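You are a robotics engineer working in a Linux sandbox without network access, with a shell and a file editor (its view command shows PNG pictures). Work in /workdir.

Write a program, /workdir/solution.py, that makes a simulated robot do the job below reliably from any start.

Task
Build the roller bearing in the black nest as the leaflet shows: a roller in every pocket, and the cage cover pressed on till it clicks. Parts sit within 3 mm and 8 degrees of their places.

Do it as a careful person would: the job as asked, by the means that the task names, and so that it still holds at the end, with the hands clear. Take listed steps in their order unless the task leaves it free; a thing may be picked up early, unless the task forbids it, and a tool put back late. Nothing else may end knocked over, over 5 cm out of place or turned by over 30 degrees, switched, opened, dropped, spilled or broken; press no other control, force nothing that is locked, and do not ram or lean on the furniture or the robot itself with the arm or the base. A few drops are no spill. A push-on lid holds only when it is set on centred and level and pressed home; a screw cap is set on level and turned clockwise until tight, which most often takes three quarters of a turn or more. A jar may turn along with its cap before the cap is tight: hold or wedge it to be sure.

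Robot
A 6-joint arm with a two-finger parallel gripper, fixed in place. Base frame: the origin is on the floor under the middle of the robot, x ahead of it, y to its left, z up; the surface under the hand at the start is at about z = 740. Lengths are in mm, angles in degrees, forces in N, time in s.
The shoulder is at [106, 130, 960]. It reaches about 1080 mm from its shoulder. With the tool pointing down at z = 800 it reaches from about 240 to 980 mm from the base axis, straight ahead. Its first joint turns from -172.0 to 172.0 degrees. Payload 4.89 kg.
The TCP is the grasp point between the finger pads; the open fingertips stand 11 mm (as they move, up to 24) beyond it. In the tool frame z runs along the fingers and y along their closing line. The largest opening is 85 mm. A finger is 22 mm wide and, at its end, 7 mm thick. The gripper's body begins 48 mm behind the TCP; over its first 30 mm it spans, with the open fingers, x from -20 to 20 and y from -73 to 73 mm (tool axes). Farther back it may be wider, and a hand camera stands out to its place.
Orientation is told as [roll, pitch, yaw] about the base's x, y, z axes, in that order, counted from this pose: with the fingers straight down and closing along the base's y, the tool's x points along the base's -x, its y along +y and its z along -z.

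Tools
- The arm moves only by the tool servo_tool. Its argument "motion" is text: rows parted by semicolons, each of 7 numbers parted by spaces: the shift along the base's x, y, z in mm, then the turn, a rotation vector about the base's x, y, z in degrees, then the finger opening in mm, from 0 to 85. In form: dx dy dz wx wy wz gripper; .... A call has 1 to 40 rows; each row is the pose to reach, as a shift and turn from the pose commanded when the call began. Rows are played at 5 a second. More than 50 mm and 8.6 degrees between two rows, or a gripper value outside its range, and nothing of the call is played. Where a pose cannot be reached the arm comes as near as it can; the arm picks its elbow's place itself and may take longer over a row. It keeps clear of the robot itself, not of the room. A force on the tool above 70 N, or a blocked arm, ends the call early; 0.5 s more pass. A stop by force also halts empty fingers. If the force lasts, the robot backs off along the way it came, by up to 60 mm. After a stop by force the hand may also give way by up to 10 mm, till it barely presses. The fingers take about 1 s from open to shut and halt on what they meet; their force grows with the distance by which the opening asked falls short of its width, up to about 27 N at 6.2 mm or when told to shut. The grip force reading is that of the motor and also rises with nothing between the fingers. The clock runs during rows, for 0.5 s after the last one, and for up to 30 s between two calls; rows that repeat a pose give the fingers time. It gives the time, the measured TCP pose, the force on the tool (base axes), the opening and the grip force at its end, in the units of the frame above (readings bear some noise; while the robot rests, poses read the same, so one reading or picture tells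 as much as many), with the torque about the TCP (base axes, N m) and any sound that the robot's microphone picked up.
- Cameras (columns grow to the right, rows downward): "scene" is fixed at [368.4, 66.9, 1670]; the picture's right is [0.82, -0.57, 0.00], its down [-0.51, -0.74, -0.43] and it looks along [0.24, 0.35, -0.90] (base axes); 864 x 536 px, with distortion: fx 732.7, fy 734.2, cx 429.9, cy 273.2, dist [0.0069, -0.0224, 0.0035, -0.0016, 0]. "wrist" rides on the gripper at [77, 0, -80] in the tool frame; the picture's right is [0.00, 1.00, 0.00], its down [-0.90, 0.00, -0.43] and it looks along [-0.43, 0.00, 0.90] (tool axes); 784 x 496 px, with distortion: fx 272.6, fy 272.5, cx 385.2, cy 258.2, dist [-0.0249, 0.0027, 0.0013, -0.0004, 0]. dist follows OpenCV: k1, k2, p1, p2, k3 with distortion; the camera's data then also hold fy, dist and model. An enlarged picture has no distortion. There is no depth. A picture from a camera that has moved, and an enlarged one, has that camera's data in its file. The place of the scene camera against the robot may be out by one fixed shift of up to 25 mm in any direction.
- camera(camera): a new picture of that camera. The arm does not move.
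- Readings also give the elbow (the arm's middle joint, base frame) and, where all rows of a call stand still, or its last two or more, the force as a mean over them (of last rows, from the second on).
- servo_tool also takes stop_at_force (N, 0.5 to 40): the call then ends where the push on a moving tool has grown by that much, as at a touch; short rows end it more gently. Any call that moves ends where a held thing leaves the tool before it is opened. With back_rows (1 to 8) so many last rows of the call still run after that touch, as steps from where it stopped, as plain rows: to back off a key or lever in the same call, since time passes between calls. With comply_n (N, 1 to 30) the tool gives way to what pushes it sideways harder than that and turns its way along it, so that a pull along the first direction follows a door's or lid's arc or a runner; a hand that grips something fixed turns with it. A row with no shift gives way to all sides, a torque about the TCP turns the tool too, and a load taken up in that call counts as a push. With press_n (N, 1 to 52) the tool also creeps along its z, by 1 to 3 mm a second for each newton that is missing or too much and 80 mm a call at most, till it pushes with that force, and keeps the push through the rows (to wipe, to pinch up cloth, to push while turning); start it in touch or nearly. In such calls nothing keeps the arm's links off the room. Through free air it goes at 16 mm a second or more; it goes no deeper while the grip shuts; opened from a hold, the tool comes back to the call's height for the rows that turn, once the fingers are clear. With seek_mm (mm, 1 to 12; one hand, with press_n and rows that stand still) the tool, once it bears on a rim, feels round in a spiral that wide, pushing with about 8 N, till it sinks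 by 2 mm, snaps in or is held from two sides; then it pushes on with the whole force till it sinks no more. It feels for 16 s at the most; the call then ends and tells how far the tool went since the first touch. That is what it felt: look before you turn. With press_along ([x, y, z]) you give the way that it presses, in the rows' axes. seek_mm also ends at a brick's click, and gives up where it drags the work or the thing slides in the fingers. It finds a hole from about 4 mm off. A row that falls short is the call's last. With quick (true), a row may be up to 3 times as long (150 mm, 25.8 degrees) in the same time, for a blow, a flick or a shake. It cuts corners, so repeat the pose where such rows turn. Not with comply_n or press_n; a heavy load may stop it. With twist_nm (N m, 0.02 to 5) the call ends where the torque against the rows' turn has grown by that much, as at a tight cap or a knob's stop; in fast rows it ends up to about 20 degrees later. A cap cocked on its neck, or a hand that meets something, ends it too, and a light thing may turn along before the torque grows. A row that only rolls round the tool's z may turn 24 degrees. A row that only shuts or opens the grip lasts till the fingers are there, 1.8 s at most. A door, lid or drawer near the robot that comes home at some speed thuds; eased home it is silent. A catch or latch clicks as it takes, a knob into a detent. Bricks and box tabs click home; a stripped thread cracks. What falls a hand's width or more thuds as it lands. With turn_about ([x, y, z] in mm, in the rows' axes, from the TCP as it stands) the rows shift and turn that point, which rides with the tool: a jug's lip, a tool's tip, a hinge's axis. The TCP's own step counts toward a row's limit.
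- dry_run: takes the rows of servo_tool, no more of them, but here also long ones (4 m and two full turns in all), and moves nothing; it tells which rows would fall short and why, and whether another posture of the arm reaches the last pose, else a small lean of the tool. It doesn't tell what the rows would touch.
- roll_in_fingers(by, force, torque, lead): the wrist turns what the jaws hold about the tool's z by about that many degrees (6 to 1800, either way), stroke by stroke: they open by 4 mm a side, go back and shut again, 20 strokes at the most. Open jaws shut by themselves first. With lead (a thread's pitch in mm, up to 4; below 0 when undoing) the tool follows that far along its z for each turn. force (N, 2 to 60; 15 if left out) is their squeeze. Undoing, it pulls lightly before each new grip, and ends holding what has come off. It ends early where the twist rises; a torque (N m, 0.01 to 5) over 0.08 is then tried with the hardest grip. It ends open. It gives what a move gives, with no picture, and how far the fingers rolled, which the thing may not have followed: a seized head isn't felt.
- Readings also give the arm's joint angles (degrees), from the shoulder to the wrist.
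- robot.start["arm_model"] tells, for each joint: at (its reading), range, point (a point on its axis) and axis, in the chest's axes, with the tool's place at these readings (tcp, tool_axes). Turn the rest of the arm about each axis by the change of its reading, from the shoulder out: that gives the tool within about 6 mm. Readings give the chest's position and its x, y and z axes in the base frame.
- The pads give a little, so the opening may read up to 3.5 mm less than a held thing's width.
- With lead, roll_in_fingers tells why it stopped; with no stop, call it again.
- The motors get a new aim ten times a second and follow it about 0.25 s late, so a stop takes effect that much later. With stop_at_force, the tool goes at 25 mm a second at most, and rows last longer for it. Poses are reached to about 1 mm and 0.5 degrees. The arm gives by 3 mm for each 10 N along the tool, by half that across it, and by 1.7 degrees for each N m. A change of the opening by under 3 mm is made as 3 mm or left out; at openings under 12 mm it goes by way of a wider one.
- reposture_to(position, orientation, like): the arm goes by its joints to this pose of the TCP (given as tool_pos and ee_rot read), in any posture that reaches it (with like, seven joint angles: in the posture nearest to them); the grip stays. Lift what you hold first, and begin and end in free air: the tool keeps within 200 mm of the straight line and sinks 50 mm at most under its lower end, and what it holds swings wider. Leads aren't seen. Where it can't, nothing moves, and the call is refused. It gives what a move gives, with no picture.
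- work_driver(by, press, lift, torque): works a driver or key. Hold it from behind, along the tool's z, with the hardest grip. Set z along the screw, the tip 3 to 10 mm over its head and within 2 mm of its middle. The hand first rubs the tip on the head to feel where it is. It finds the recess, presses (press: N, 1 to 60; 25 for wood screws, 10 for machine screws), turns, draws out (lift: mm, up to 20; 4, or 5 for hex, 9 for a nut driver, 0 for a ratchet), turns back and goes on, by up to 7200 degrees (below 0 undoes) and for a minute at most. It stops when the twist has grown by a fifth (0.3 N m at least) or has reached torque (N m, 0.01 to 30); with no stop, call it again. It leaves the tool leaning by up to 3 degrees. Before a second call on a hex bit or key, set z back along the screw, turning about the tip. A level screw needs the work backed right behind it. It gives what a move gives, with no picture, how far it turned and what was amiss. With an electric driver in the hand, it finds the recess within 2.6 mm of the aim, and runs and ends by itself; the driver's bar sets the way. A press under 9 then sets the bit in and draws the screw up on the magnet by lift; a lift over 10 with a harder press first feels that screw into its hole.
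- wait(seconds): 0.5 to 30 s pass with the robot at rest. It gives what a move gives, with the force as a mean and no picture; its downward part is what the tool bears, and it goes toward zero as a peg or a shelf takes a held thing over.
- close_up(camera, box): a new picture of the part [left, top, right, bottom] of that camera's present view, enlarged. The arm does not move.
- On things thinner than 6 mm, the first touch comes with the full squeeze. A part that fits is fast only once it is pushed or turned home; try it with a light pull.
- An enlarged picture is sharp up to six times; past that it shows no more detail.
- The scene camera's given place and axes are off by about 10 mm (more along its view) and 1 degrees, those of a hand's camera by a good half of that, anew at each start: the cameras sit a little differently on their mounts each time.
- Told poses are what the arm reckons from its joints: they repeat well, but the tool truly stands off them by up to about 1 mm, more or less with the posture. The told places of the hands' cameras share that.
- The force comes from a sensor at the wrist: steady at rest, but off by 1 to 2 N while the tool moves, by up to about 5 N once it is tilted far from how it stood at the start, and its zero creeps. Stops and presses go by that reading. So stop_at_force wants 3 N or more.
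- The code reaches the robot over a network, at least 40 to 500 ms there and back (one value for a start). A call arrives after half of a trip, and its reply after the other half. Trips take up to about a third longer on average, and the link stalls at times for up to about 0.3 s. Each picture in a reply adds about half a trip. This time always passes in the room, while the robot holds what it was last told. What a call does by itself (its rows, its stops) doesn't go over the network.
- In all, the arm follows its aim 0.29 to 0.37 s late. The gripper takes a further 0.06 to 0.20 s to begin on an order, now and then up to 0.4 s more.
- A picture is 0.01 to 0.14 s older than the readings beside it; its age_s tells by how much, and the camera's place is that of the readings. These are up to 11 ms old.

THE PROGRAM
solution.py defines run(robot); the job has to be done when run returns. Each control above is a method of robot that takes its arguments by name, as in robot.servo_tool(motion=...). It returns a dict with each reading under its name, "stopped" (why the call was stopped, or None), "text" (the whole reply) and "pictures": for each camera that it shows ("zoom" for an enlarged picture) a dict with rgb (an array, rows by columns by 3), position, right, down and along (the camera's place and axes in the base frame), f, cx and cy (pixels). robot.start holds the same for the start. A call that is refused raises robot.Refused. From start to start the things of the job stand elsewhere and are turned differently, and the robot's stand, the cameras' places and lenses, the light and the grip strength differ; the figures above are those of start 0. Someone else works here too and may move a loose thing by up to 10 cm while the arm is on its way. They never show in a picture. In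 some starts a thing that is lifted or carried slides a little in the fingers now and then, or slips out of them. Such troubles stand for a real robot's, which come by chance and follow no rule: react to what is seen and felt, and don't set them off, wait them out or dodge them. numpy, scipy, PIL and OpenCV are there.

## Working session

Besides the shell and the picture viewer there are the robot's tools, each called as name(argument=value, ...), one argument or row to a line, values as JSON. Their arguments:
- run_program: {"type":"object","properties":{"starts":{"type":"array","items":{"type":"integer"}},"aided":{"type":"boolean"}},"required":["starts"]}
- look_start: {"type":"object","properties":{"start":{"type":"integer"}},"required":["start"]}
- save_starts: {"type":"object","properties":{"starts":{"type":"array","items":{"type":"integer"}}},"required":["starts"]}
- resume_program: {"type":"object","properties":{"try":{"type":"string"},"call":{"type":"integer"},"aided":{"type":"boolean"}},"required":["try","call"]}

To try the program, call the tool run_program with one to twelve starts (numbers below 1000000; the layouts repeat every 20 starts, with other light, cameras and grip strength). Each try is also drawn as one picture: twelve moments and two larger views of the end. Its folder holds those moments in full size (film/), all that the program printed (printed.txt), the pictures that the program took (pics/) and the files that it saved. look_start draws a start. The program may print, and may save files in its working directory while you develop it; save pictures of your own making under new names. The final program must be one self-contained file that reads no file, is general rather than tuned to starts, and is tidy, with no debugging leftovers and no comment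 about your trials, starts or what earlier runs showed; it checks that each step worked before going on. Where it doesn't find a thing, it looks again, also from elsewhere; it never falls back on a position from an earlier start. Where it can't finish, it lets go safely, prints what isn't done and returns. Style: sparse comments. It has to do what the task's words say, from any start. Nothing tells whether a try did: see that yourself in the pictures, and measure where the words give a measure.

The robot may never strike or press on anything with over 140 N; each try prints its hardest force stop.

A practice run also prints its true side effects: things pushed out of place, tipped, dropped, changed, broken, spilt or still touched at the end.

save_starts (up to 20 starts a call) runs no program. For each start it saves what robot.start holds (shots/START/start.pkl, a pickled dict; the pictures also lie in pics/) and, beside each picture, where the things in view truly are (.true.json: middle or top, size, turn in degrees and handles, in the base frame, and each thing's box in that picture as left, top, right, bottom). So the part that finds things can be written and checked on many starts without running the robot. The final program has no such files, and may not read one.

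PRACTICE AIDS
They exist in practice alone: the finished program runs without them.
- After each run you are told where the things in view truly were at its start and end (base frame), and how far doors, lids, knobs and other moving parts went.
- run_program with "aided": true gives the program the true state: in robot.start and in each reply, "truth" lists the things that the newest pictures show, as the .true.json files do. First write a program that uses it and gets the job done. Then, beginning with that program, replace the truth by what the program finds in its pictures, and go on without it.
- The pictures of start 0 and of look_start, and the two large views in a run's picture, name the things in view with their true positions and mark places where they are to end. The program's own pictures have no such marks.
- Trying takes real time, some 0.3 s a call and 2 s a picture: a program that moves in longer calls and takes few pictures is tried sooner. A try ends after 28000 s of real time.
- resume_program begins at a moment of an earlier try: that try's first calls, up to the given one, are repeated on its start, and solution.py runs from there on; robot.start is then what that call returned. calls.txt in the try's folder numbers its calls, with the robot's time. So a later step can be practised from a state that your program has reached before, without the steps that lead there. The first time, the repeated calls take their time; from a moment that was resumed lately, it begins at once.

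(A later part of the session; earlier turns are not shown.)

View /workdir/v/sc2.png

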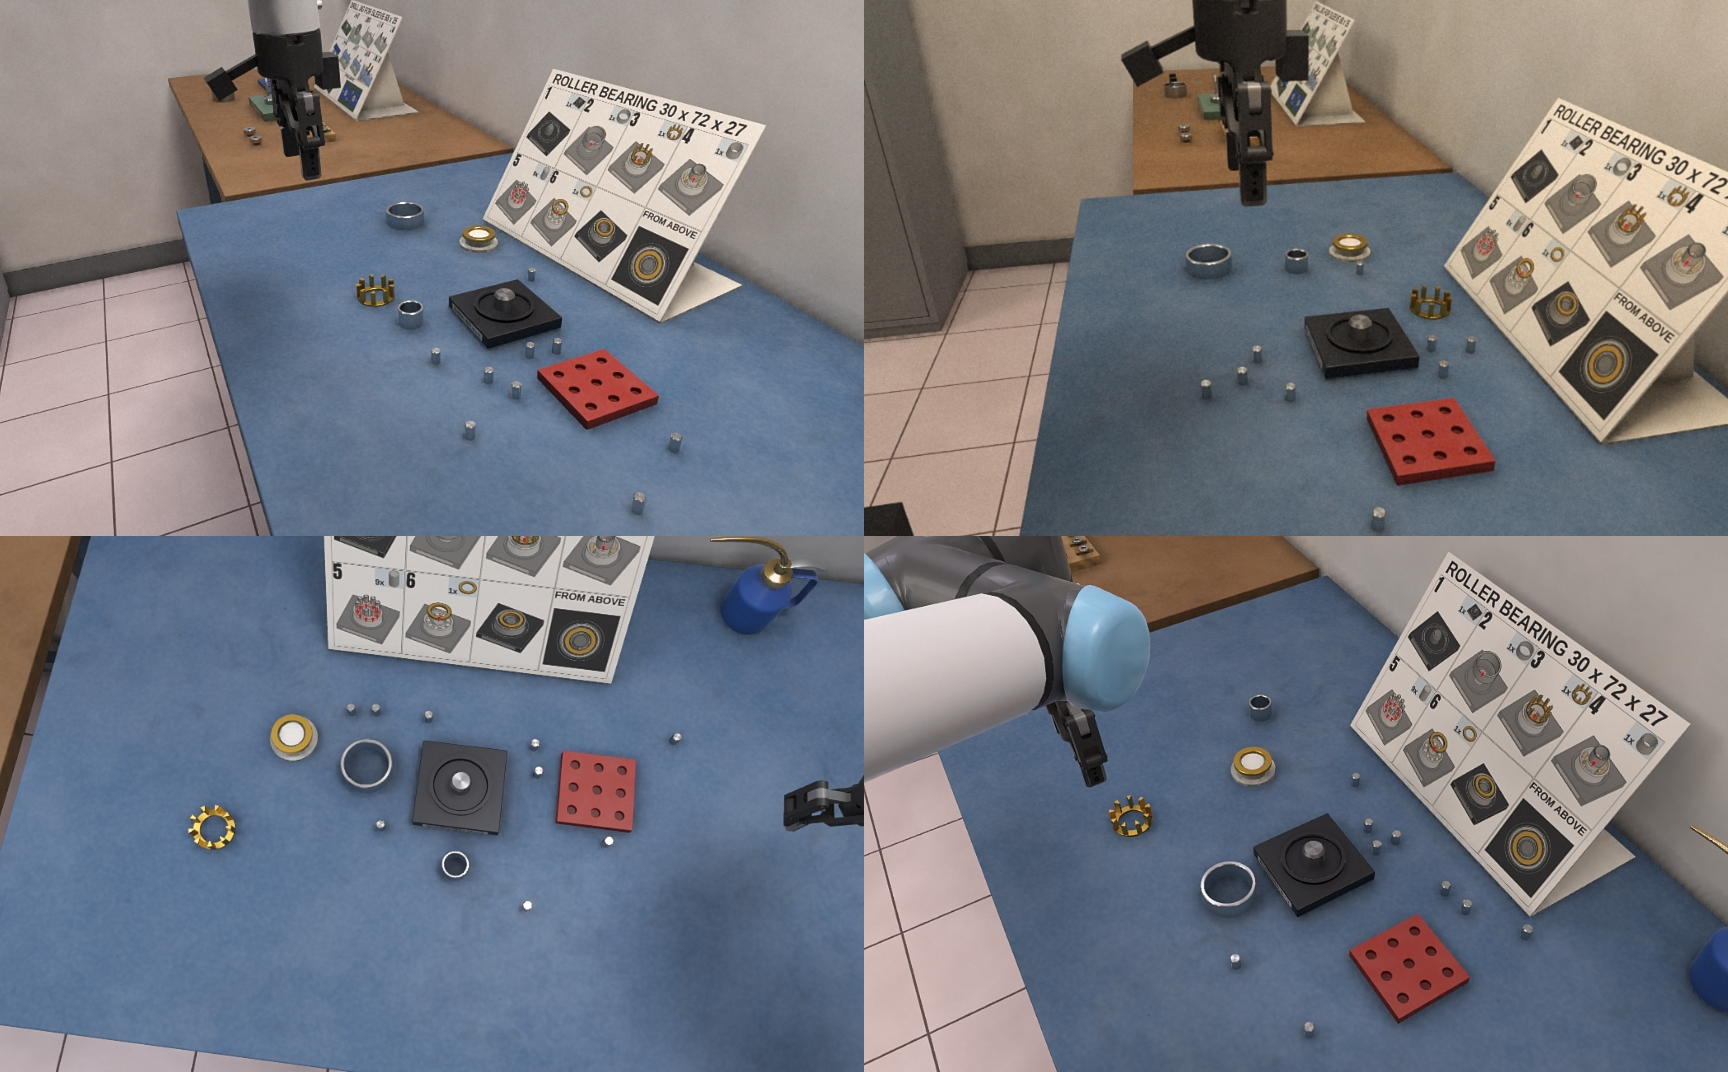

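View /workdir/v/sc3.png

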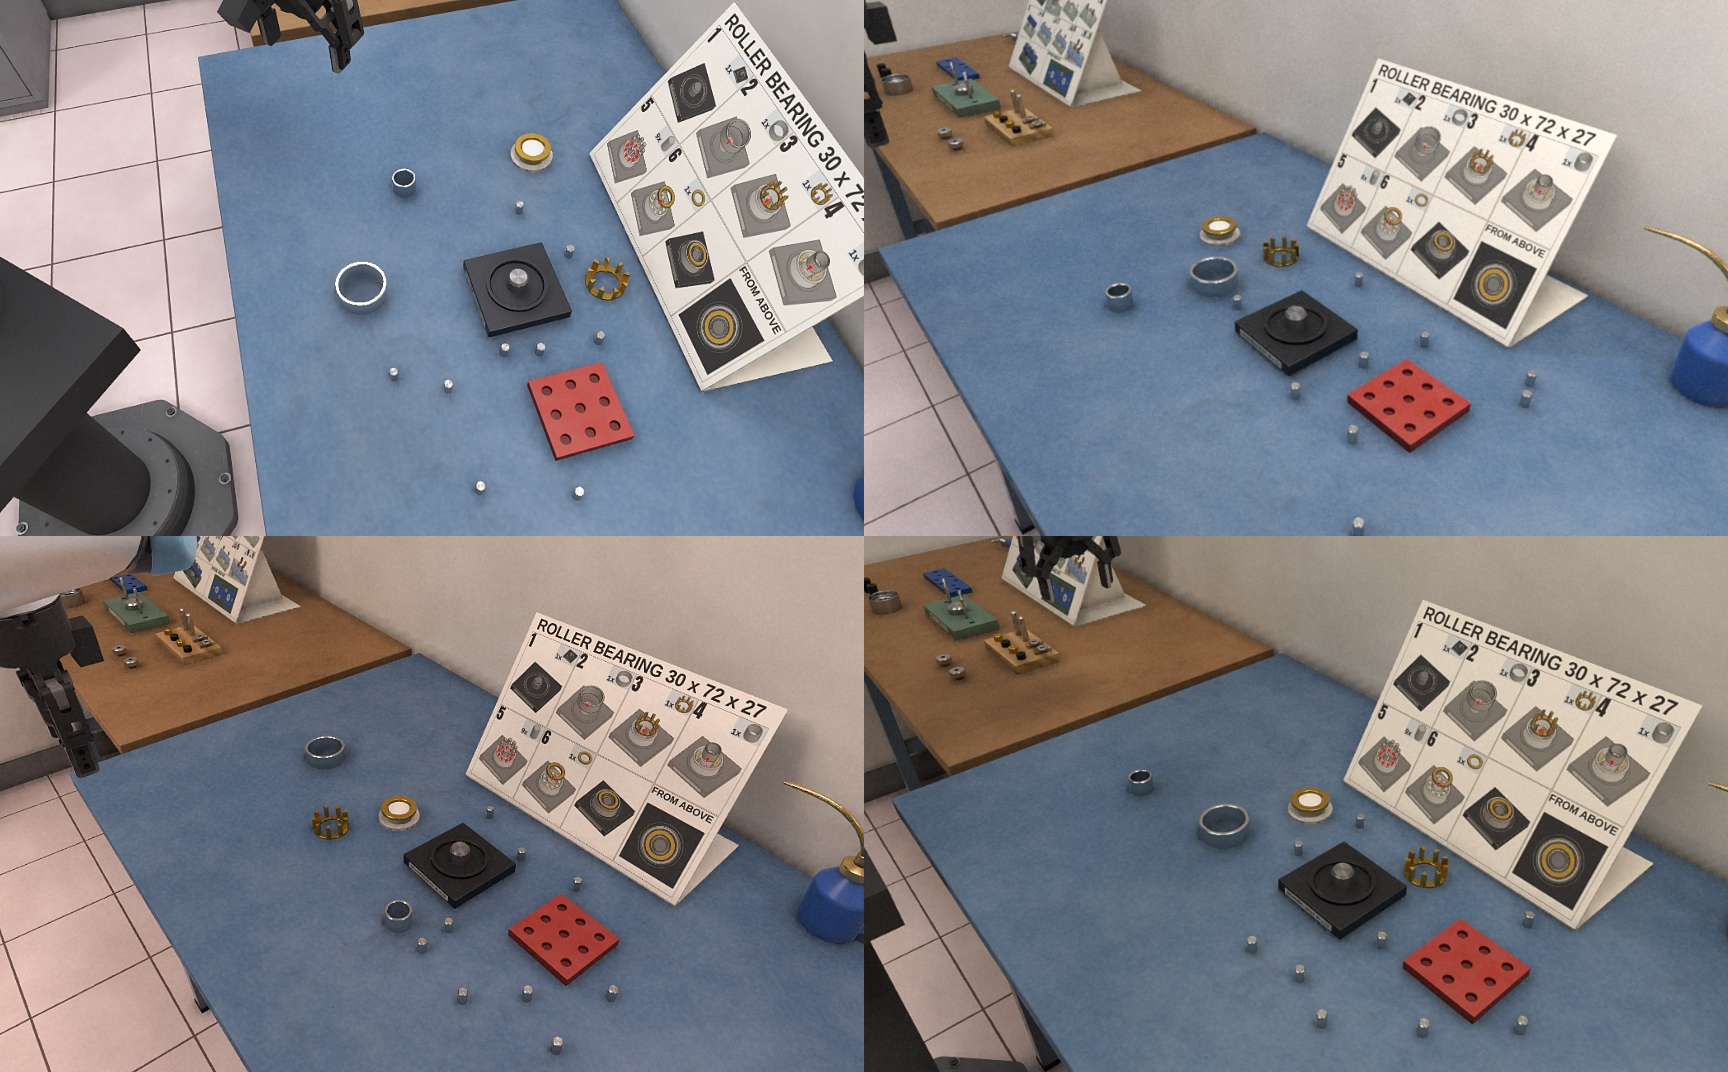

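View /workdir/v/sc4.png

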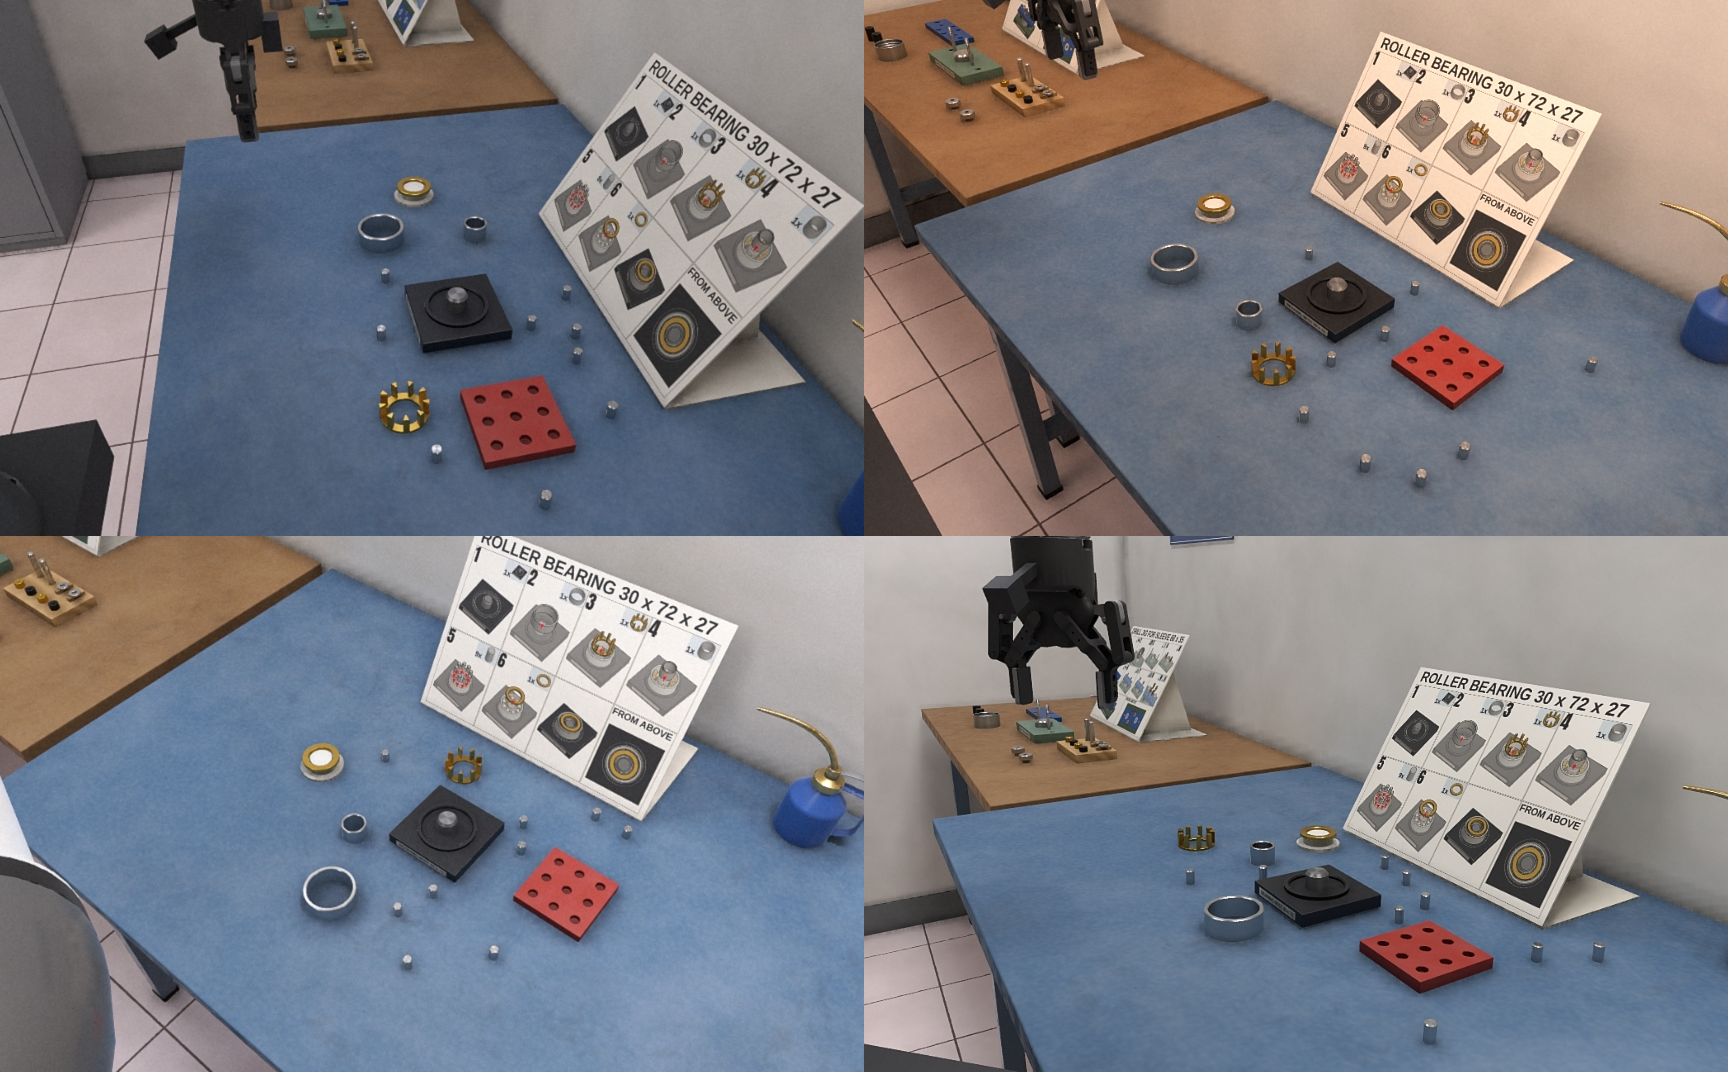

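```bash
cd /workdir; cat > solution.py <<'EOF'
import numpy as np, cv2, pickle
def save(n, p):
    cv2.imwrite(n + '.png', cv2.cvtColor(p['rgb'], cv2.COLOR_RGB2BGR))
    print(n, {k: (v if k != 'rgb' else v.shape) for k, v in p.items()})
def run(robot):
    print(robot.start.keys())
    print(robot.start.get('truth'))
    print([a for a in dir(robot) if not a.startswith('_')])
    r = robot.close_up(camera='scene', box=[520, 60, 760, 200]); print(r['text']); save('z1', r['pictures']['zoom'])
    r = robot.close_up(camera='scene', box=[480, 180, 720, 340]); save('z2', r['pictures']['zoom'])
    r = robot.close_up(camera='scene', box=[660, 150, 864, 290]); save('z3', r['pictures']['zoom'])
    r = robot.close_up(camera='scene', box=[640, 270, 800, 400]); save('z4', r['pictures']['zoom'])
    r = robot.close_up(camera='scene', box=[420, 220, 590, 400]); save('z5', r['pictures']['zoom'])
    r = robot.servo_tool(motion='0 0 10 0 0 0 85'); print(r['text']); print(r.keys()); print(r['pictures'].keys())
    r = robot.camera(camera='wrist'); print(r['text']); print(r.keys())
    r = robot.dry_run(motion='300 0 -300 0 0 0 85; 900 0 -300 0 0 0 85'); print(r)
    r = robot.wait(seconds=1); print(r['text'])
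EOF
python3 -c "
import json
for i in range(20):
    t=json.load(open(f'shots/{i}/pics/000_scene.true.json'))['things']+json.load(open(f'shots/{i}/pics/000_wrist.true.json'))['things']
    s={(x['name'],tuple(x['centre']),x['yaw']) for x in t if x['name'] not in ('outer ring','inner ring','brass cage','brass cage cover','steel roller')}
    print(i,s)
"
```

```text
0 {('roller holder', (657.0, 170.0, 747.0), -90.0)}
1 set()
2 {('roller holder', (657.0, 170.0, 747.0), -90.0), ('bearing nest', (637.0, 360.0, 761.0), -90.0)}
3 set()
4 {('ring pedestal', (614.0, 592.0, 750.0), -119.0), ('roller holder', (607.0, 170.0, 747.0), -90.0), ('bearing nest', (587.0, 360.0, 761.0), -90.0)}
5 set()
6 set()
7 {('bearing nest', (587.0, 260.0, 761.0), -90.0), ('roller holder', (607.0, 70.0, 747.0), -90.0), ('oil can', (917.0, -110.0, 833.0), -82.0)}
8 {('ring pedestal', (768.0, 585.0, 750.0), -94.0), ('bearing nest', (687.0, 360.0, 761.0), -90.0)}
9 {('roller holder', (657.0, 170.0, 747.0), -90.0), ('bearing nest', (637.0, 360.0, 761.0), -90.0)}
10 {('oil can', (917.0, 41.0, 833.0), -82.0), ('roller holder', (607.0, 220.0, 747.0), -90.0)}
11 {('ring pedestal', (604.0, 464.0, 750.0), -87.0), ('bearing nest', (587.0, 260.0, 761.0), -90.0)}
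12 {('bearing nest', (493.0, -620.0, 761.0), -135.0)}
13 set()
14 set()
15 set()
16 {('bearing nest', (587.0, 260.0, 761.0), -90.0), ('ring pedestal', (594.0, 575.0, 750.0), -67.0)}
17 {('ring pedestal', (753.0, 179.0, 750.0), -59.0)}
18 set()
19 {('bearing nest', (634.0, -337.0, 761.0), -135.0)}
```

run_program(
  starts=[4],
  aided=true,
)

```text
start 4: the program ran to its end; ended at 4 s after 9 calls; force stops 0; side effects: none; picture: runs/002_start4/film.png
truly, at the start (base frame, mm): outer ring middle [412.0, 580.0, 753.0], turned 78.0 degrees; inner ring middle [428.0, 370.0, 753.0], turned 70.0 degrees; brass cage middle [672.0, 479.0, 752.0], turned 21.0 degrees; steel roller middle [440.0, 478.0, 750.0], turned 148.0 degrees; steel roller middle [714.0, 396.0, 750.0], turned -132.0 degrees; steel roller middle [699.0, 156.0, 750.0], turned 174.0 degrees; steel roller middle [544.0, 456.0, 750.0], turned 150.0 degrees; steel roller middle [606.0, 80.0, 750.0], turned 0.0 degrees; steel roller middle [434.0, 313.0, 750.0], turned 40.0 degrees; steel roller middle [488.0, 244.0, 750.0], turned 54.0 degrees; steel roller middle [482.0, 461.0, 750.0], turned 55.0 degrees; steel roller middle [731.0, 307.0, 750.0], turned 141.0 degrees; brass cage cover middle [614.0, 592.0, 760.0], turned -119.0 degrees; bearing nest middle [587.0, 360.0, 761.0], turned -90.0 degrees; ring pedestal middle [614.0, 592.0, 750.0], turned -119.0 degrees; roller holder middle [607.0, 170.0, 747.0], turned -90.0 degrees
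truly, at the end (base frame, mm): outer ring middle [412.0, 580.0, 753.0], turned 78.0 degrees; inner ring middle [428.0, 370.0, 753.0], turned 70.0 degrees; brass cage middle [672.0, 479.0, 752.0], turned 21.0 degrees; steel roller middle [440.0, 478.0, 750.0], turned 148.0 degrees; steel roller middle [714.0, 396.0, 750.0], turned -132.0 degrees; steel roller middle [699.0, 156.0, 750.0], turned 174.0 degrees; steel roller middle [544.0, 456.0, 750.0], turned 150.0 degrees; steel roller middle [606.0, 80.0, 750.0], turned 0.0 degrees; steel roller middle [434.0, 313.0, 750.0], turned 40.0 degrees; steel roller middle [488.0, 244.0, 750.0], turned 54.0 degrees; steel roller middle [482.0, 461.0, 750.0], turned 55.0 degrees; steel roller middle [731.0, 307.0, 750.0], turned 141.0 degrees; brass cage cover middle [614.0, 592.0, 760.0], turned -119.0 degrees; bearing nest middle [587.0, 360.0, 761.0], turned -90.0 degrees; ring pedestal middle [614.0, 592.0, 750.0], turned -119.0 degrees; roller holder middle [607.0, 170.0, 747.0], turned -90.0 degrees
e': [428.0, 370.0, 753.0], 'size': [37.0, 37.0, 27.0], 'yaw': 70.0, 'tilt': 0, 'foot_top_z': [740.0, 767.0]}, {'name': 'brass cage', 'centre': [672.0, 479.0, 752.0], 'size': [58.0, 58.0, 24.0], 'yaw': 21.0, 'tilt': 0, 'foot_top_z': [740.0, 764.0]}, {'name': 'steel roller', 'centre': [440.0, 478.0, 750.0], 'size': [12.0, 12.0, 20.0], 'yaw': 148.0, 'tilt': 0, 'foot_top_z': [740.0, 760.0]}, {'name': 'steel roller', 'centre': [714.0, 396.0, 750.0], 'size': [12.0, 12.0, 20.0], 'yaw': -132.0, 'tilt': 0, 'foot_top_z': [740.0, 760.0]}, {'name': 'steel roller', 'centre': [699.0, 156.0, 750.0], 'size': [12.0, 12.0, 20.0], 'yaw': 174.0, 'tilt': 0, 'foot_top_z': [740.0, 760.0]}, {'name': 'steel roller', 'centre': [544.0, 456.0, 750.0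], 'size': [12.0, 12.0, 20.0], 'yaw': 150.0, 'tilt': 0, 'foot_top_z': [740.0, 760.0]}, {'name': 'steel roller', 'centre': [606.0, 80.0, 750.0], 'size': [12.0, 12.0, 20.0], 'yaw': 0.0, 'tilt': 0, 'foot_top_z': [740.0, 760.0]}, {'name': 'steel roller', 'centre': [434.0, 313.0, 750.0], 'size': [12.0, 12.0, 20.0], 'yaw': 40.0, 'tilt': 0, 'foot_top_z': [740.0, 760.0]}, {'name': 'steel roller', 'centre': [488.0, 244.0, 750.0], 'size': [12.0, 12.0, 20.0], 'yaw': 54.0, 'tilt': 0, 'foot_top_z': [740.0, 760.0]}, {'name': 'steel roller', 'centre': [482.0, 461.0, 750.0], 'size': [12.0, 12.0, 20.0], 'yaw': 55.0, 'tilt': 0, 'foot_top_z': [740.0, 760.0]}, {'name': 'steel roller', 'centre': [731.0, 307.0, 750.0], 'size': [12.0, 12.0, 20.0], 'yaw': 141.0, 'tilt': 0, 'foot_top_z': [740.0, 760.0]}, {'name': 'brass cage cover', 'centre': [614.0, 592.0, 760.0], 'size': [58.0, 58.0, 6.0], 'yaw': -119.0, 'tilt': 0, 'foot_top_z': [757.0, 763.0]}, {'name': 'bearing nest', 'centre': [587.0, 360.0, 761.0], 'size': [120.0, 120.0, 43.0], 'yaw': -90.0, 'tilt': 0, 'foot_top_z': [740.0, 783.0]}, {'name': 'ring pedestal', 'centre': [614.0, 592.0, 750.0], 'size': [68.0, 68.0, 20.0], 'yaw': -119.0, 'tilt': 0, 'foot_top_z': [740.0, 760.0]}, {'name': 'roller holder', 'centre': [607.0, 170.0, 747.0], 'size': [104.0, 104.0, 14.0], 'yaw': -90.0, 'tilt': 0, 'foot_top_z': [740.0, 754.0]}], 'pictures': {}}
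time_s: 3.6
tool_pos: [339.9, 419.5, 1006.9]
ee_rot: [0.0, 0.0, 0.1]
contact_force: [0.3, -0.1, -1.0]
mean force: [0.29, -0.08, -0.93]
torque: [0.01, 0.04, -0.01]
finger_gap: 85.0
finger_force: 0.1
joint angles: [40.9, 2.5, 0.0, 107.8, 110.2, 90.0, 40.8]
elbow: [69.1, 17.1, 1385.0]
chest position: [0.1, -0.1, 960.2]
chest axes: [[1.0, 0.0, 0.0], [0.0, 1.0, 0.0], [0.0, 0.0, 1.0]]
```

```bash
cd /workdir; ls -R runs/002_start4; cut -c1-420 runs/002_start4/printed.txt; cat runs/002_start4/calls.txt
```

```text
runs/002_start4:
calls.txt
film
film.png
pics
printed.txt
solution.py
z1.png
z2.png
z3.png
z4.png
z5.png

runs/002_start4/film:
00_0s.png
01_0s.png
02_0s.png
03_0s.png
04_0s.png
05_0s.png
06_4s.png
07_4s.png
08_4s.png
09_4s.png
10_4s.png
11_4s.png

runs/002_start4/pics:
000_scene.json
000_scene.png
000_wrist.json
000_wrist.png
001_zoom.json
001_zoom.png
002_zoom.json
002_zoom.png
003_zoom.json
003_zoom.png
004_zoom.json
004_zoom.png
005_zoom.json
005_zoom.png
007_wrist.json
007_wrist.png
dict_keys(['stopped', 'text', 'time_s', 'tool_pos', 'ee_rot', 'contact_force', 'torque', 'finger_gap', 'finger_force', 'joint angles', 'elbow', 'chest position', 'chest axes', 'truth', 'pictures', 'arm_model'])
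[{'name': 'outer ring', 'centre': [412.0, 580.0, 753.0], 'size': [72.0, 72.0, 27.0], 'yaw': 78.0, 'tilt': 0, 'foot_top_z': [740.0, 767.0]}, {'name': 'inner ring', 'centre': [428.0, 370.0, 753.0], 'size': [37.0, 37.0, 27.0], 'yaw': 70.0, 'tilt': 0, 'foot_top_z': [740.0, 767.0]}, {'name': 'brass cage', 'centre': [672.0, 479.0, 752.0], 'size': [58.0, 58.0, 24.0], 'yaw': 21.0, 'tilt': 0, 'foot_top_z': [740.0, 764.0]}, {'
['Refused', 'start']
3.58 times; it has an f, cx and cy of its own
z1 {'position': array([ 177.2, -244.7, 1361.3]), 'right': array([ 0.9056, -0.424 ,  0.    ]), 'down': array([-0.2497, -0.5332, -0.8083]), 'along': array([ 0.3427,  0.732 , -0.5888]), 'f': 2622.9, 'cx': -323.1, 'cy': 783.2, 'age_s': 0.068, 'rgb': (538, 864, 3)}
z2 {'position': array([ 177.2, -244.7, 1361.3]), 'right': array([ 0.9056, -0.424 ,  0.    ]), 'down': array([-0.2497, -0.5332, -0.8083]), 'along': array([ 0.3427,  0.732 , -0.5888]), 'f': 2458.6, 'cx': -140.0, 'cy': 314.0, 'age_s': 0.105, 'rgb': (538, 864, 3)}
z3 {'position': array([ 177.2, -244.7, 1361.3]), 'right': array([ 0.9056, -0.424 ,  0.    ]), 'down': array([-0.2497, -0.5332, -0.8083]), 'along': array([ 0.3427,  0.732 , -0.5888]), 'f': 2795.5, 'cx': -836.7, 'cy': 474.5, 'age_s': 0.096, 'rgb': (538, 864, 3)}
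z4 {'position': array([ 177.2, -244.7, 1361.3]), 'right': array([ 0.9056, -0.424 ,  0.    ]), 'down': array([-0.2497, -0.5332, -0.8083]), 'along': array([ 0.3427,  0.732 , -0.5888]), 'f': 3029.8, 'cx': -769.2, 'cy': 16.0, 'age_s': 0.056, 'rgb': (538, 864, 3)}
z5 {'position': array([ 177.2, -244.7, 1361.3]), 'right': array([ 0.9056, -0.424 ,  0.    ]), 'down': array([-0.2497, -0.5332, -0.8083]), 'along': array([ 0.3427,  0.732 , -0.5888]), 'f': 2194.0, 'cx': 206.7, 'cy': 159.3, 'age_s': 0.083, 'rgb': (538, 864, 3)}
time_s: 1.8
tool_pos: [339.8, 419.5, 1006.8]
ee_rot: [0.0, 0.0, 0.1]
contact_force: [0.2, 0.0, -1.0]
torque: [0.01, 0.01, -0.01]
finger_gap: 85.0
finger_force: 0.1
joint angles: [40.9, 2.5, 0.0, 107.8, 110.2, 90.0, 40.8]
elbow: [69.1, 17.1, 1385.0]
joints allow a turn about the tool's z of: [130.0, -210.0]
chest position: [0.1, -0.1, 960.2]
chest axes: [[1.0, 0.0, 0.0], [0.0, 1.0, 0.0], [0.0, 0.0, 1.0]]
dict_keys(['stopped', 'text', 'time_s', 'tool_pos', 'ee_rot', 'contact_force', 'torque', 'finger_gap', 'finger_force', 'joint angles', 'elbow', "joints allow a turn about the tool's z of", 'chest position', 'chest axes', 'truth', 'pictures'])
dict_keys([])
taken
dict_keys(['stopped', 'text', 'taken', 'truth', 'pictures'])
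{'stopped': None, 'text': 'would fall short: row 2 (row 2: joint 3 at its end (1 is at the shoulder); short by 352.0 mm and 0.0 degrees; no clear posture reaches the last pose from here)', 'would fall short': 'row 2 (row 2: joint 3 at its end (1 is at the shoulder); short by 352.0 mm and 0.0 degrees; no clear posture reaches the last pose from here)', 'truth': [{'name': 'outer ring', 'centre': [412.0, 580.0, 753.0], 
time_s: 3.6
tool_pos: [339.9, 419.5, 1006.9]
ee_rot: [0.0, 0.0, 0.1]
contact_force: [0.3, -0.1, -1.0]
mean force: [0.29, -0.08, -0.93]
torque: [0.01, 0.04, -0.01]
finger_gap: 85.0
finger_force: 0.1
joint angles: [40.9, 2.5, 0.0, 107.8, 110.2, 90.0, 40.8]
elbow: [69.1, 17.1, 1385.0]
chest position: [0.1, -0.1, 960.2]
chest axes: [[1.0, 0.0, 0.0], [0.0, 1.0, 0.0], [0.0, 0.0, 1.0]]
1 0.1 s close_up
2 0.2 s close_up
3 0.4 s close_up
4 0.6 s close_up
5 0.8 s close_up
6 1.8 s servo_tool
7 1.9 s camera
8 2.0 s dry_run
9 3.6 s wait
```

```bash
cd /workdir; python3 -c "
import cv2,numpy as np
ims=[cv2.imread(f'runs/002_start4/z{i}.png') for i in (1,2,3,4)]
cv2.imwrite('v/a.png',np.vstack([np.hstack(ims[:2]),np.hstack(ims[2:])]))
"
```

```text
(no output)
```

View /workdir/v/a.png

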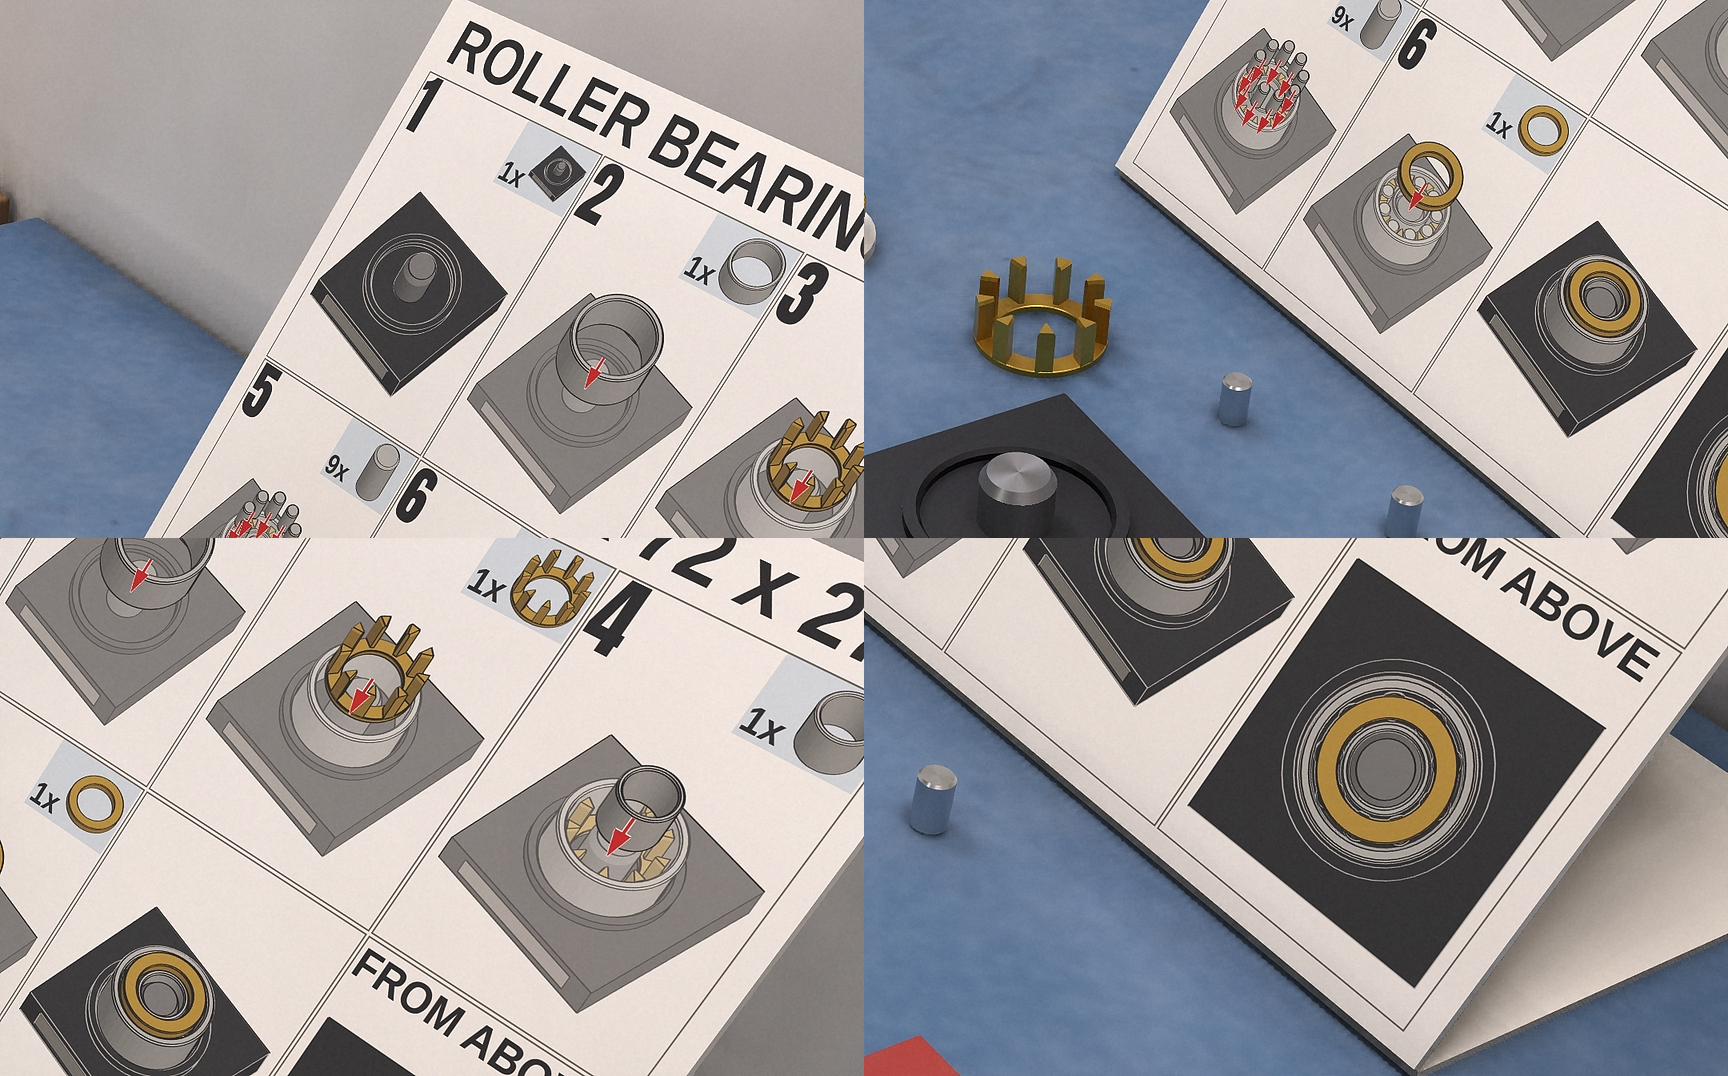

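View /workdir/runs/002_start4/z5.png

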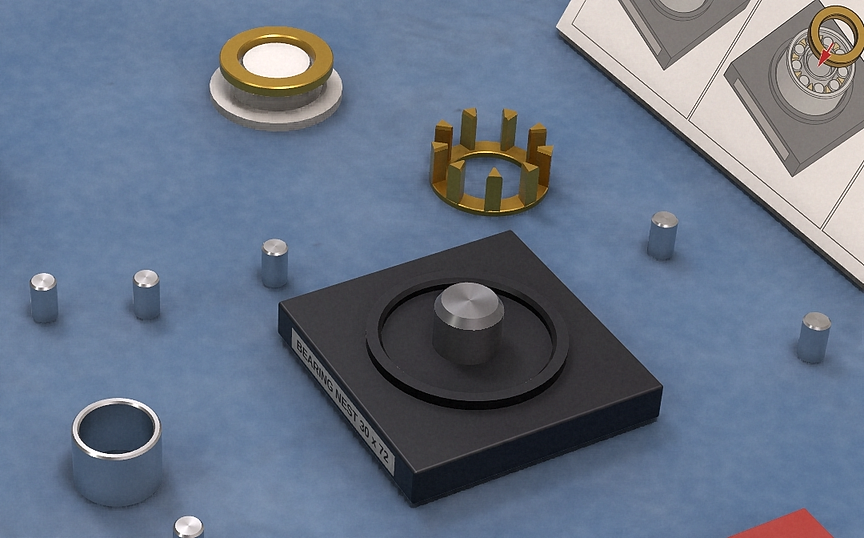

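```bash
cd /workdir; python3 -c "
import pickle,numpy as np
from scipy.spatial.transform import Rotation as Ro
np.set_printoptions(precision=4,suppress=True,linewidth=200)
for i in range(20):
    d=pickle.load(open(f'shots/{i}/start.pkl','rb'))
    p=d['pictures']['wrist']
    R=Ro.from_euler('xyz',d['ee_rot'],degrees=True).as_matrix()@np.diag([-1,1,-1.])
    print(i,R.T@(p['position']-d['tool_pos']),R.T@p['along'],R.T@p['right'],p['f'],p['fy'],p['cx'],p['cy'],p['dist'], d['joint angles'])
"
cat > lib0.py <<'EOF'
import numpy as np, cv2, pickle
from scipy.spatial.transform import Rotation as Ro
R0 = np.diag([-1., 1., -1.])
def rot(yaw, pitch=0., roll=0.):
    return Ro.from_euler('xyz', [roll, pitch, yaw], degrees=True).as_matrix() @ R0
class Arm:
    def __init__(s, robot):
        s.r = robot; s.take(robot.start); s.g = 85.; s.log = []
    def take(s, r):
        s.last = r
        s.p = np.array(r['tool_pos'], float)
        s.R = Ro.from_euler('xyz', r['ee_rot'], degrees=True).as_matrix() @ R0
        return r
    def move(s, p=None, R=None, g=None, step=40., hold=0, **kw):
        d = np.zeros(3) if p is None else np.array(p, float) - s.p
        w = np.zeros(3) if R is None else Ro.from_matrix(R @ s.R.T).as_rotvec(degrees=True)
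        if g is not None: s.g = g
        n = int(max(1, np.ceil(np.linalg.norm(d) / step), np.ceil(np.linalg.norm(w) / 8)))
        ts = list(np.arange(1, n + 1) / n) + [1] * hold
        rows = ';'.join(' '.join('%.3f' % v for v in [*(d * t), *(w * t), s.g]) for t in ts)
        return s.take(s.r.servo_tool(motion=rows, **kw))
    def shot(s, name, box=None, cam='wrist'):
        r = s.r.camera(camera=cam) if box is None else s.r.close_up(camera=cam, box=[int(v) for v in box])
        p = list(r['pictures'].values())[0]
        cv2.imwrite(name + '.png', cv2.cvtColor(p['rgb'], cv2.COLOR_RGB2BGR))
        q = {k: v for k, v in p.items() if k != 'rgb'}
        q.update(name=name, p=s.p, R=s.R, gap=s.last['finger_gap'], joints=s.last['joint angles'], truth=r.get('truth'))
        s.log.append(q); pickle.dump(s.log, open('log.pkl', 'wb'))
        return p
    def zoom(s, name, X, rad):
        c = s.p + s.R @ [77, 0, -80]
        d = s.R.T @ (np.array(X, float) - c)
        z = d @ [-.4294, 0, .9031]
        u = 385 + 272.6 * d[1] / z; v = 258 + 272.6 * (d @ [-.9031, 0, -.4294]) / z
        h = 272.6 * rad / z
        return s.shot(name, [max(0, u - h), max(0, v - h), min(784, u + h), min(496, v + h)])
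def thing(t, n):
    return [np.array(x['centre']) for x in t if x['name'] == n]
EOF
cat lib0.py > solution.py; cat >> solution.py <<'EOF'
def run(robot):
    a = Arm(robot); T = robot.start['truth']
    nest = thing(T, 'bearing nest')[0]
    a.move([nest[0], nest[1], 960], rot(0)); a.shot('high')
    k = 0
    for yaw, dx, z in [(0, 0, 830), (60, 0, 830), (120, 0, 830), (-60, 0, 830), (-120, 0, 830), (0, 30, 830), (0, 0, 880)]:
        R = rot(yaw); tgt = np.array([nest[0], nest[1], z]) - R @ [dx, 0, 0] * 1
        a.move(tgt, R); e1 = a.p - tgt; a.move(tgt, R); print(e1.round(2), (a.p - tgt).round(2), a.last['ee_rot'], a.last['contact_force'])
        a.zoom('nest%d' % k, [nest[0], nest[1], 765], 60); k += 1
    a.shot('nestfull')
    for n, rad in [('outer ring', 50), ('inner ring', 35), ('brass cage', 42), ('brass cage cover', 45), ('steel roller', 20)]:
        c = thing(T, n)[0]
        for j, dx in enumerate((0, 77)):
            a.move([c[0] + dx, c[1], 830], rot(0))
            a.zoom(n.replace(' ', '_') + str(j), c, rad)
    a.move([nest[0] - 150, nest[1] - 250, 830], rot(0))
    for g in (85, 72, 58, 37, 24, 12, 0):
        a.move(g=g, hold=5); print(g, a.last['finger_gap'], a.last['finger_force'])
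        a.shot('g%d' % g)
        a.zoom('gz%d' % g, a.p + a.R @ [0, 0, 10], max(g / 2 + 12, 25))
    for g in (0, 12, 24, 37, 58, 72, 85):
        a.move([a.p[0], a.p[1], 775], g=g, hold=5)
        r = a.move(a.p - [0, 0, 32], step=1, stop_at_force=4)
        print('touch', g, r['finger_gap'], r['tool_pos'], r['contact_force'], r['stopped'])
        r = a.take(robot.wait(seconds=.5)); print('   ', r['tool_pos'], r['contact_force'])
    print(r['text'])
    a.move(a.p + [0, 0, 50])
EOF
```

```text
0 [ 76.6  -0.2 -79.6] [-0.4294  0.0001  0.9031] [-0.0016  1.     -0.0009] 272.6 272.5 385.2 258.2 [-0.0249  0.0027  0.0013 -0.0004  0.    ] [-19.6, -0.6, 0.0, 100.0, 99.4, 90.0, -19.6]
1 [ 77.5  -0.2 -80. ] [-0.4298 -0.0013  0.903 ] [-0.0014  1.      0.0007] 272.6 272.5 385.2 258.2 [-0.0249  0.0027  0.0013 -0.0004  0.    ] [57.1, -2.1, 0.0, 106.3, 104.2, 90.0, 57.1]
2 [ 76.139    0.1326 -79.6672] [-0.4308 -0.001   0.9024] [-0.0011  1.      0.0006] 272.6 272.5 385.2 258.2 [-0.0249  0.0027  0.0013 -0.0004  0.    ] [-10.8, -1.3, 0.0, 108.0, 106.6, 90.1, -10.8]
3 [ 77.7  -0.3 -79.8] [-0.429   0.0005  0.9033] [0.0013 1.     0.    ] 272.6 272.5 385.2 258.2 [-0.0249  0.0027  0.0013 -0.0004  0.    ] [70.4, -3.6, 0.0, 107.9, 104.3, 90.0, 70.3]
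4 [ 77.1002  -0.0654 -79.8   ] [-0.4303  0.      0.9027] [0.0008 1.     0.0004] 272.6 272.5 385.2 258.2 [-0.0249  0.0027  0.0013 -0.0004  0.    ] [40.9, 3.0, 0.0, 108.8, 111.7, 90.0, 40.8]
5 [ 77.5995   0.3354 -79.7   ] [-0.4314  0.0013  0.9022] [ 0.0014  1.     -0.0009] 272.6 272.5 385.2 258.2 [-0.0249  0.0027  0.0013 -0.0004  0.    ] [-31.8, -13.5, 0.0, 112.0, 98.5, 90.0, -31.9]
6 [ 77.1997  -0.2347 -79.8   ] [-0.4304  0.0012  0.9026] [ 0.0009  1.     -0.0008] 272.6 272.5 385.2 258.2 [-0.0249  0.0027  0.0013 -0.0004  0.    ] [-4.7, 0.1, 0.0, 102.7, 102.8, 90.0, -4.7]
7 [ 76.5   0.5 -79.7] [-0.4304 -0.0009  0.9026] [-0.0005  1.      0.0007] 272.6 272.5 385.2 258.2 [-0.0249  0.0027  0.0013 -0.0004  0.    ] [-23.5, 7.1, 0.0, 103.3, 110.5, 90.0, -23.5]
8 [ 77.3   0.  -79.2] [-0.428  -0.0003  0.9038] [0.0004 1.     0.0006] 272.6 272.5 385.2 258.2 [-0.0249  0.0027  0.0013 -0.0004  0.    ] [36.6, 13.9, 0.0, 96.4, 110.2, 90.0, 36.7]
9 [ 76.5389  -0.5333 -79.9665] [-0.4318 -0.      0.9019] [-0.0007  1.     -0.0002] 272.6 272.5 385.2 258.2 [-0.0249  0.0027  0.0013 -0.0004  0.    ] [11.6, -3.1, 0.0, 108.8, 105.6, 90.0, 11.7]
10 [ 77.1   0.6 -79.4] [-0.431  -0.0002  0.9024] [-0.0003  1.      0.0001] 272.6 272.5 385.2 258.2 [-0.0249  0.0027  0.0013 -0.0004  0.    ] [-15.0, -1.7, 0.0, 115.3, 113.6, 90.0, -15.0]
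11 [ 77.1404   0.5052 -79.9647] [-0.4292  0.001   0.9032] [ 0.0009  1.     -0.0006] 272.6 272.5 385.2 258.2 [-0.0249  0.0027  0.0013 -0.0004  0.    ] [32.9, -5.2, 0.0, 114.9, 109.6, 89.9, 33.0]
12 [ 76.5     -0.7391 -79.6988] [-0.4303  0.0016  0.9027] [ 0.0013  1.     -0.0011] 272.6 272.5 385.2 258.2 [-0.0249  0.0027  0.0013 -0.0004  0.    ] [-53.6, 3.4, 0.0, 97.0, 100.5, 90.1, -53.7]
13 [ 76.3  -0.1 -79.7] [-0.4299  0.0009  0.9029] [-0.0002  1.     -0.0011] 272.6 272.5 385.2 258.2 [-0.0249  0.0027  0.0013 -0.0004  0.    ] [63.4, 15.5, 0.0, 85.1, 100.7, 90.0, 63.4]
14 [ 77.   -0.7 -79.8] [-0.4292  0.0002  0.9032] [-0.0007  1.     -0.0005] 272.6 272.5 385.2 258.2 [-0.0249  0.0027  0.0013 -0.0004  0.    ] [59.7, -2.5, 0.0, 106.5, 104.0, 90.0, 59.6]
15 [ 77.0819   0.51   -79.9039] [-0.431   0.0004  0.9024] [0.001 1.    0.   ] 272.6 272.5 385.2 258.2 [-0.0249  0.0027  0.0013 -0.0004  0.    ] [87.8, 8.0, 0.0, 100.2, 108.4, 90.3, 87.6]
16 [ 77.2013  -0.6653 -79.5   ] [-0.4307  0.0013  0.9025] [ 0.0019  1.     -0.0005] 272.6 272.5 385.2 258.2 [-0.0249  0.0027  0.0013 -0.0004  0.    ] [39.9, 4.4, 0.0, 108.9, 113.3, 90.0, 39.8]
17 [ 76.8   0.7 -79.7] [-0.4299  0.001   0.9029] [-0.0012  1.     -0.0016] 272.6 272.5 385.2 258.2 [-0.0249  0.0027  0.0013 -0.0004  0.    ] [3.1, -0.9, 0.0, 101.1, 100.2, 90.0, 3.1]
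18 [ 77.6     -0.2612 -79.5006] [-0.4301  0.      0.9028] [ 0.      1.     -0.0001] 272.6 272.5 385.2 258.2 [-0.0249  0.0027  0.0013 -0.0004  0.    ] [74.4, 14.8, 0.0, 87.5, 102.4, 90.0, 74.4]
19 [ 77.4606   0.3    -79.9353] [-0.4291  0.0003  0.9033] [-0.0012  1.     -0.001 ] 272.6 272.5 385.2 258.2 [-0.0249  0.0027  0.0013 -0.0004  0.    ] [-36.1, -14.5, 0.0, 119.7, 105.3, 90.0, -36.1]
```

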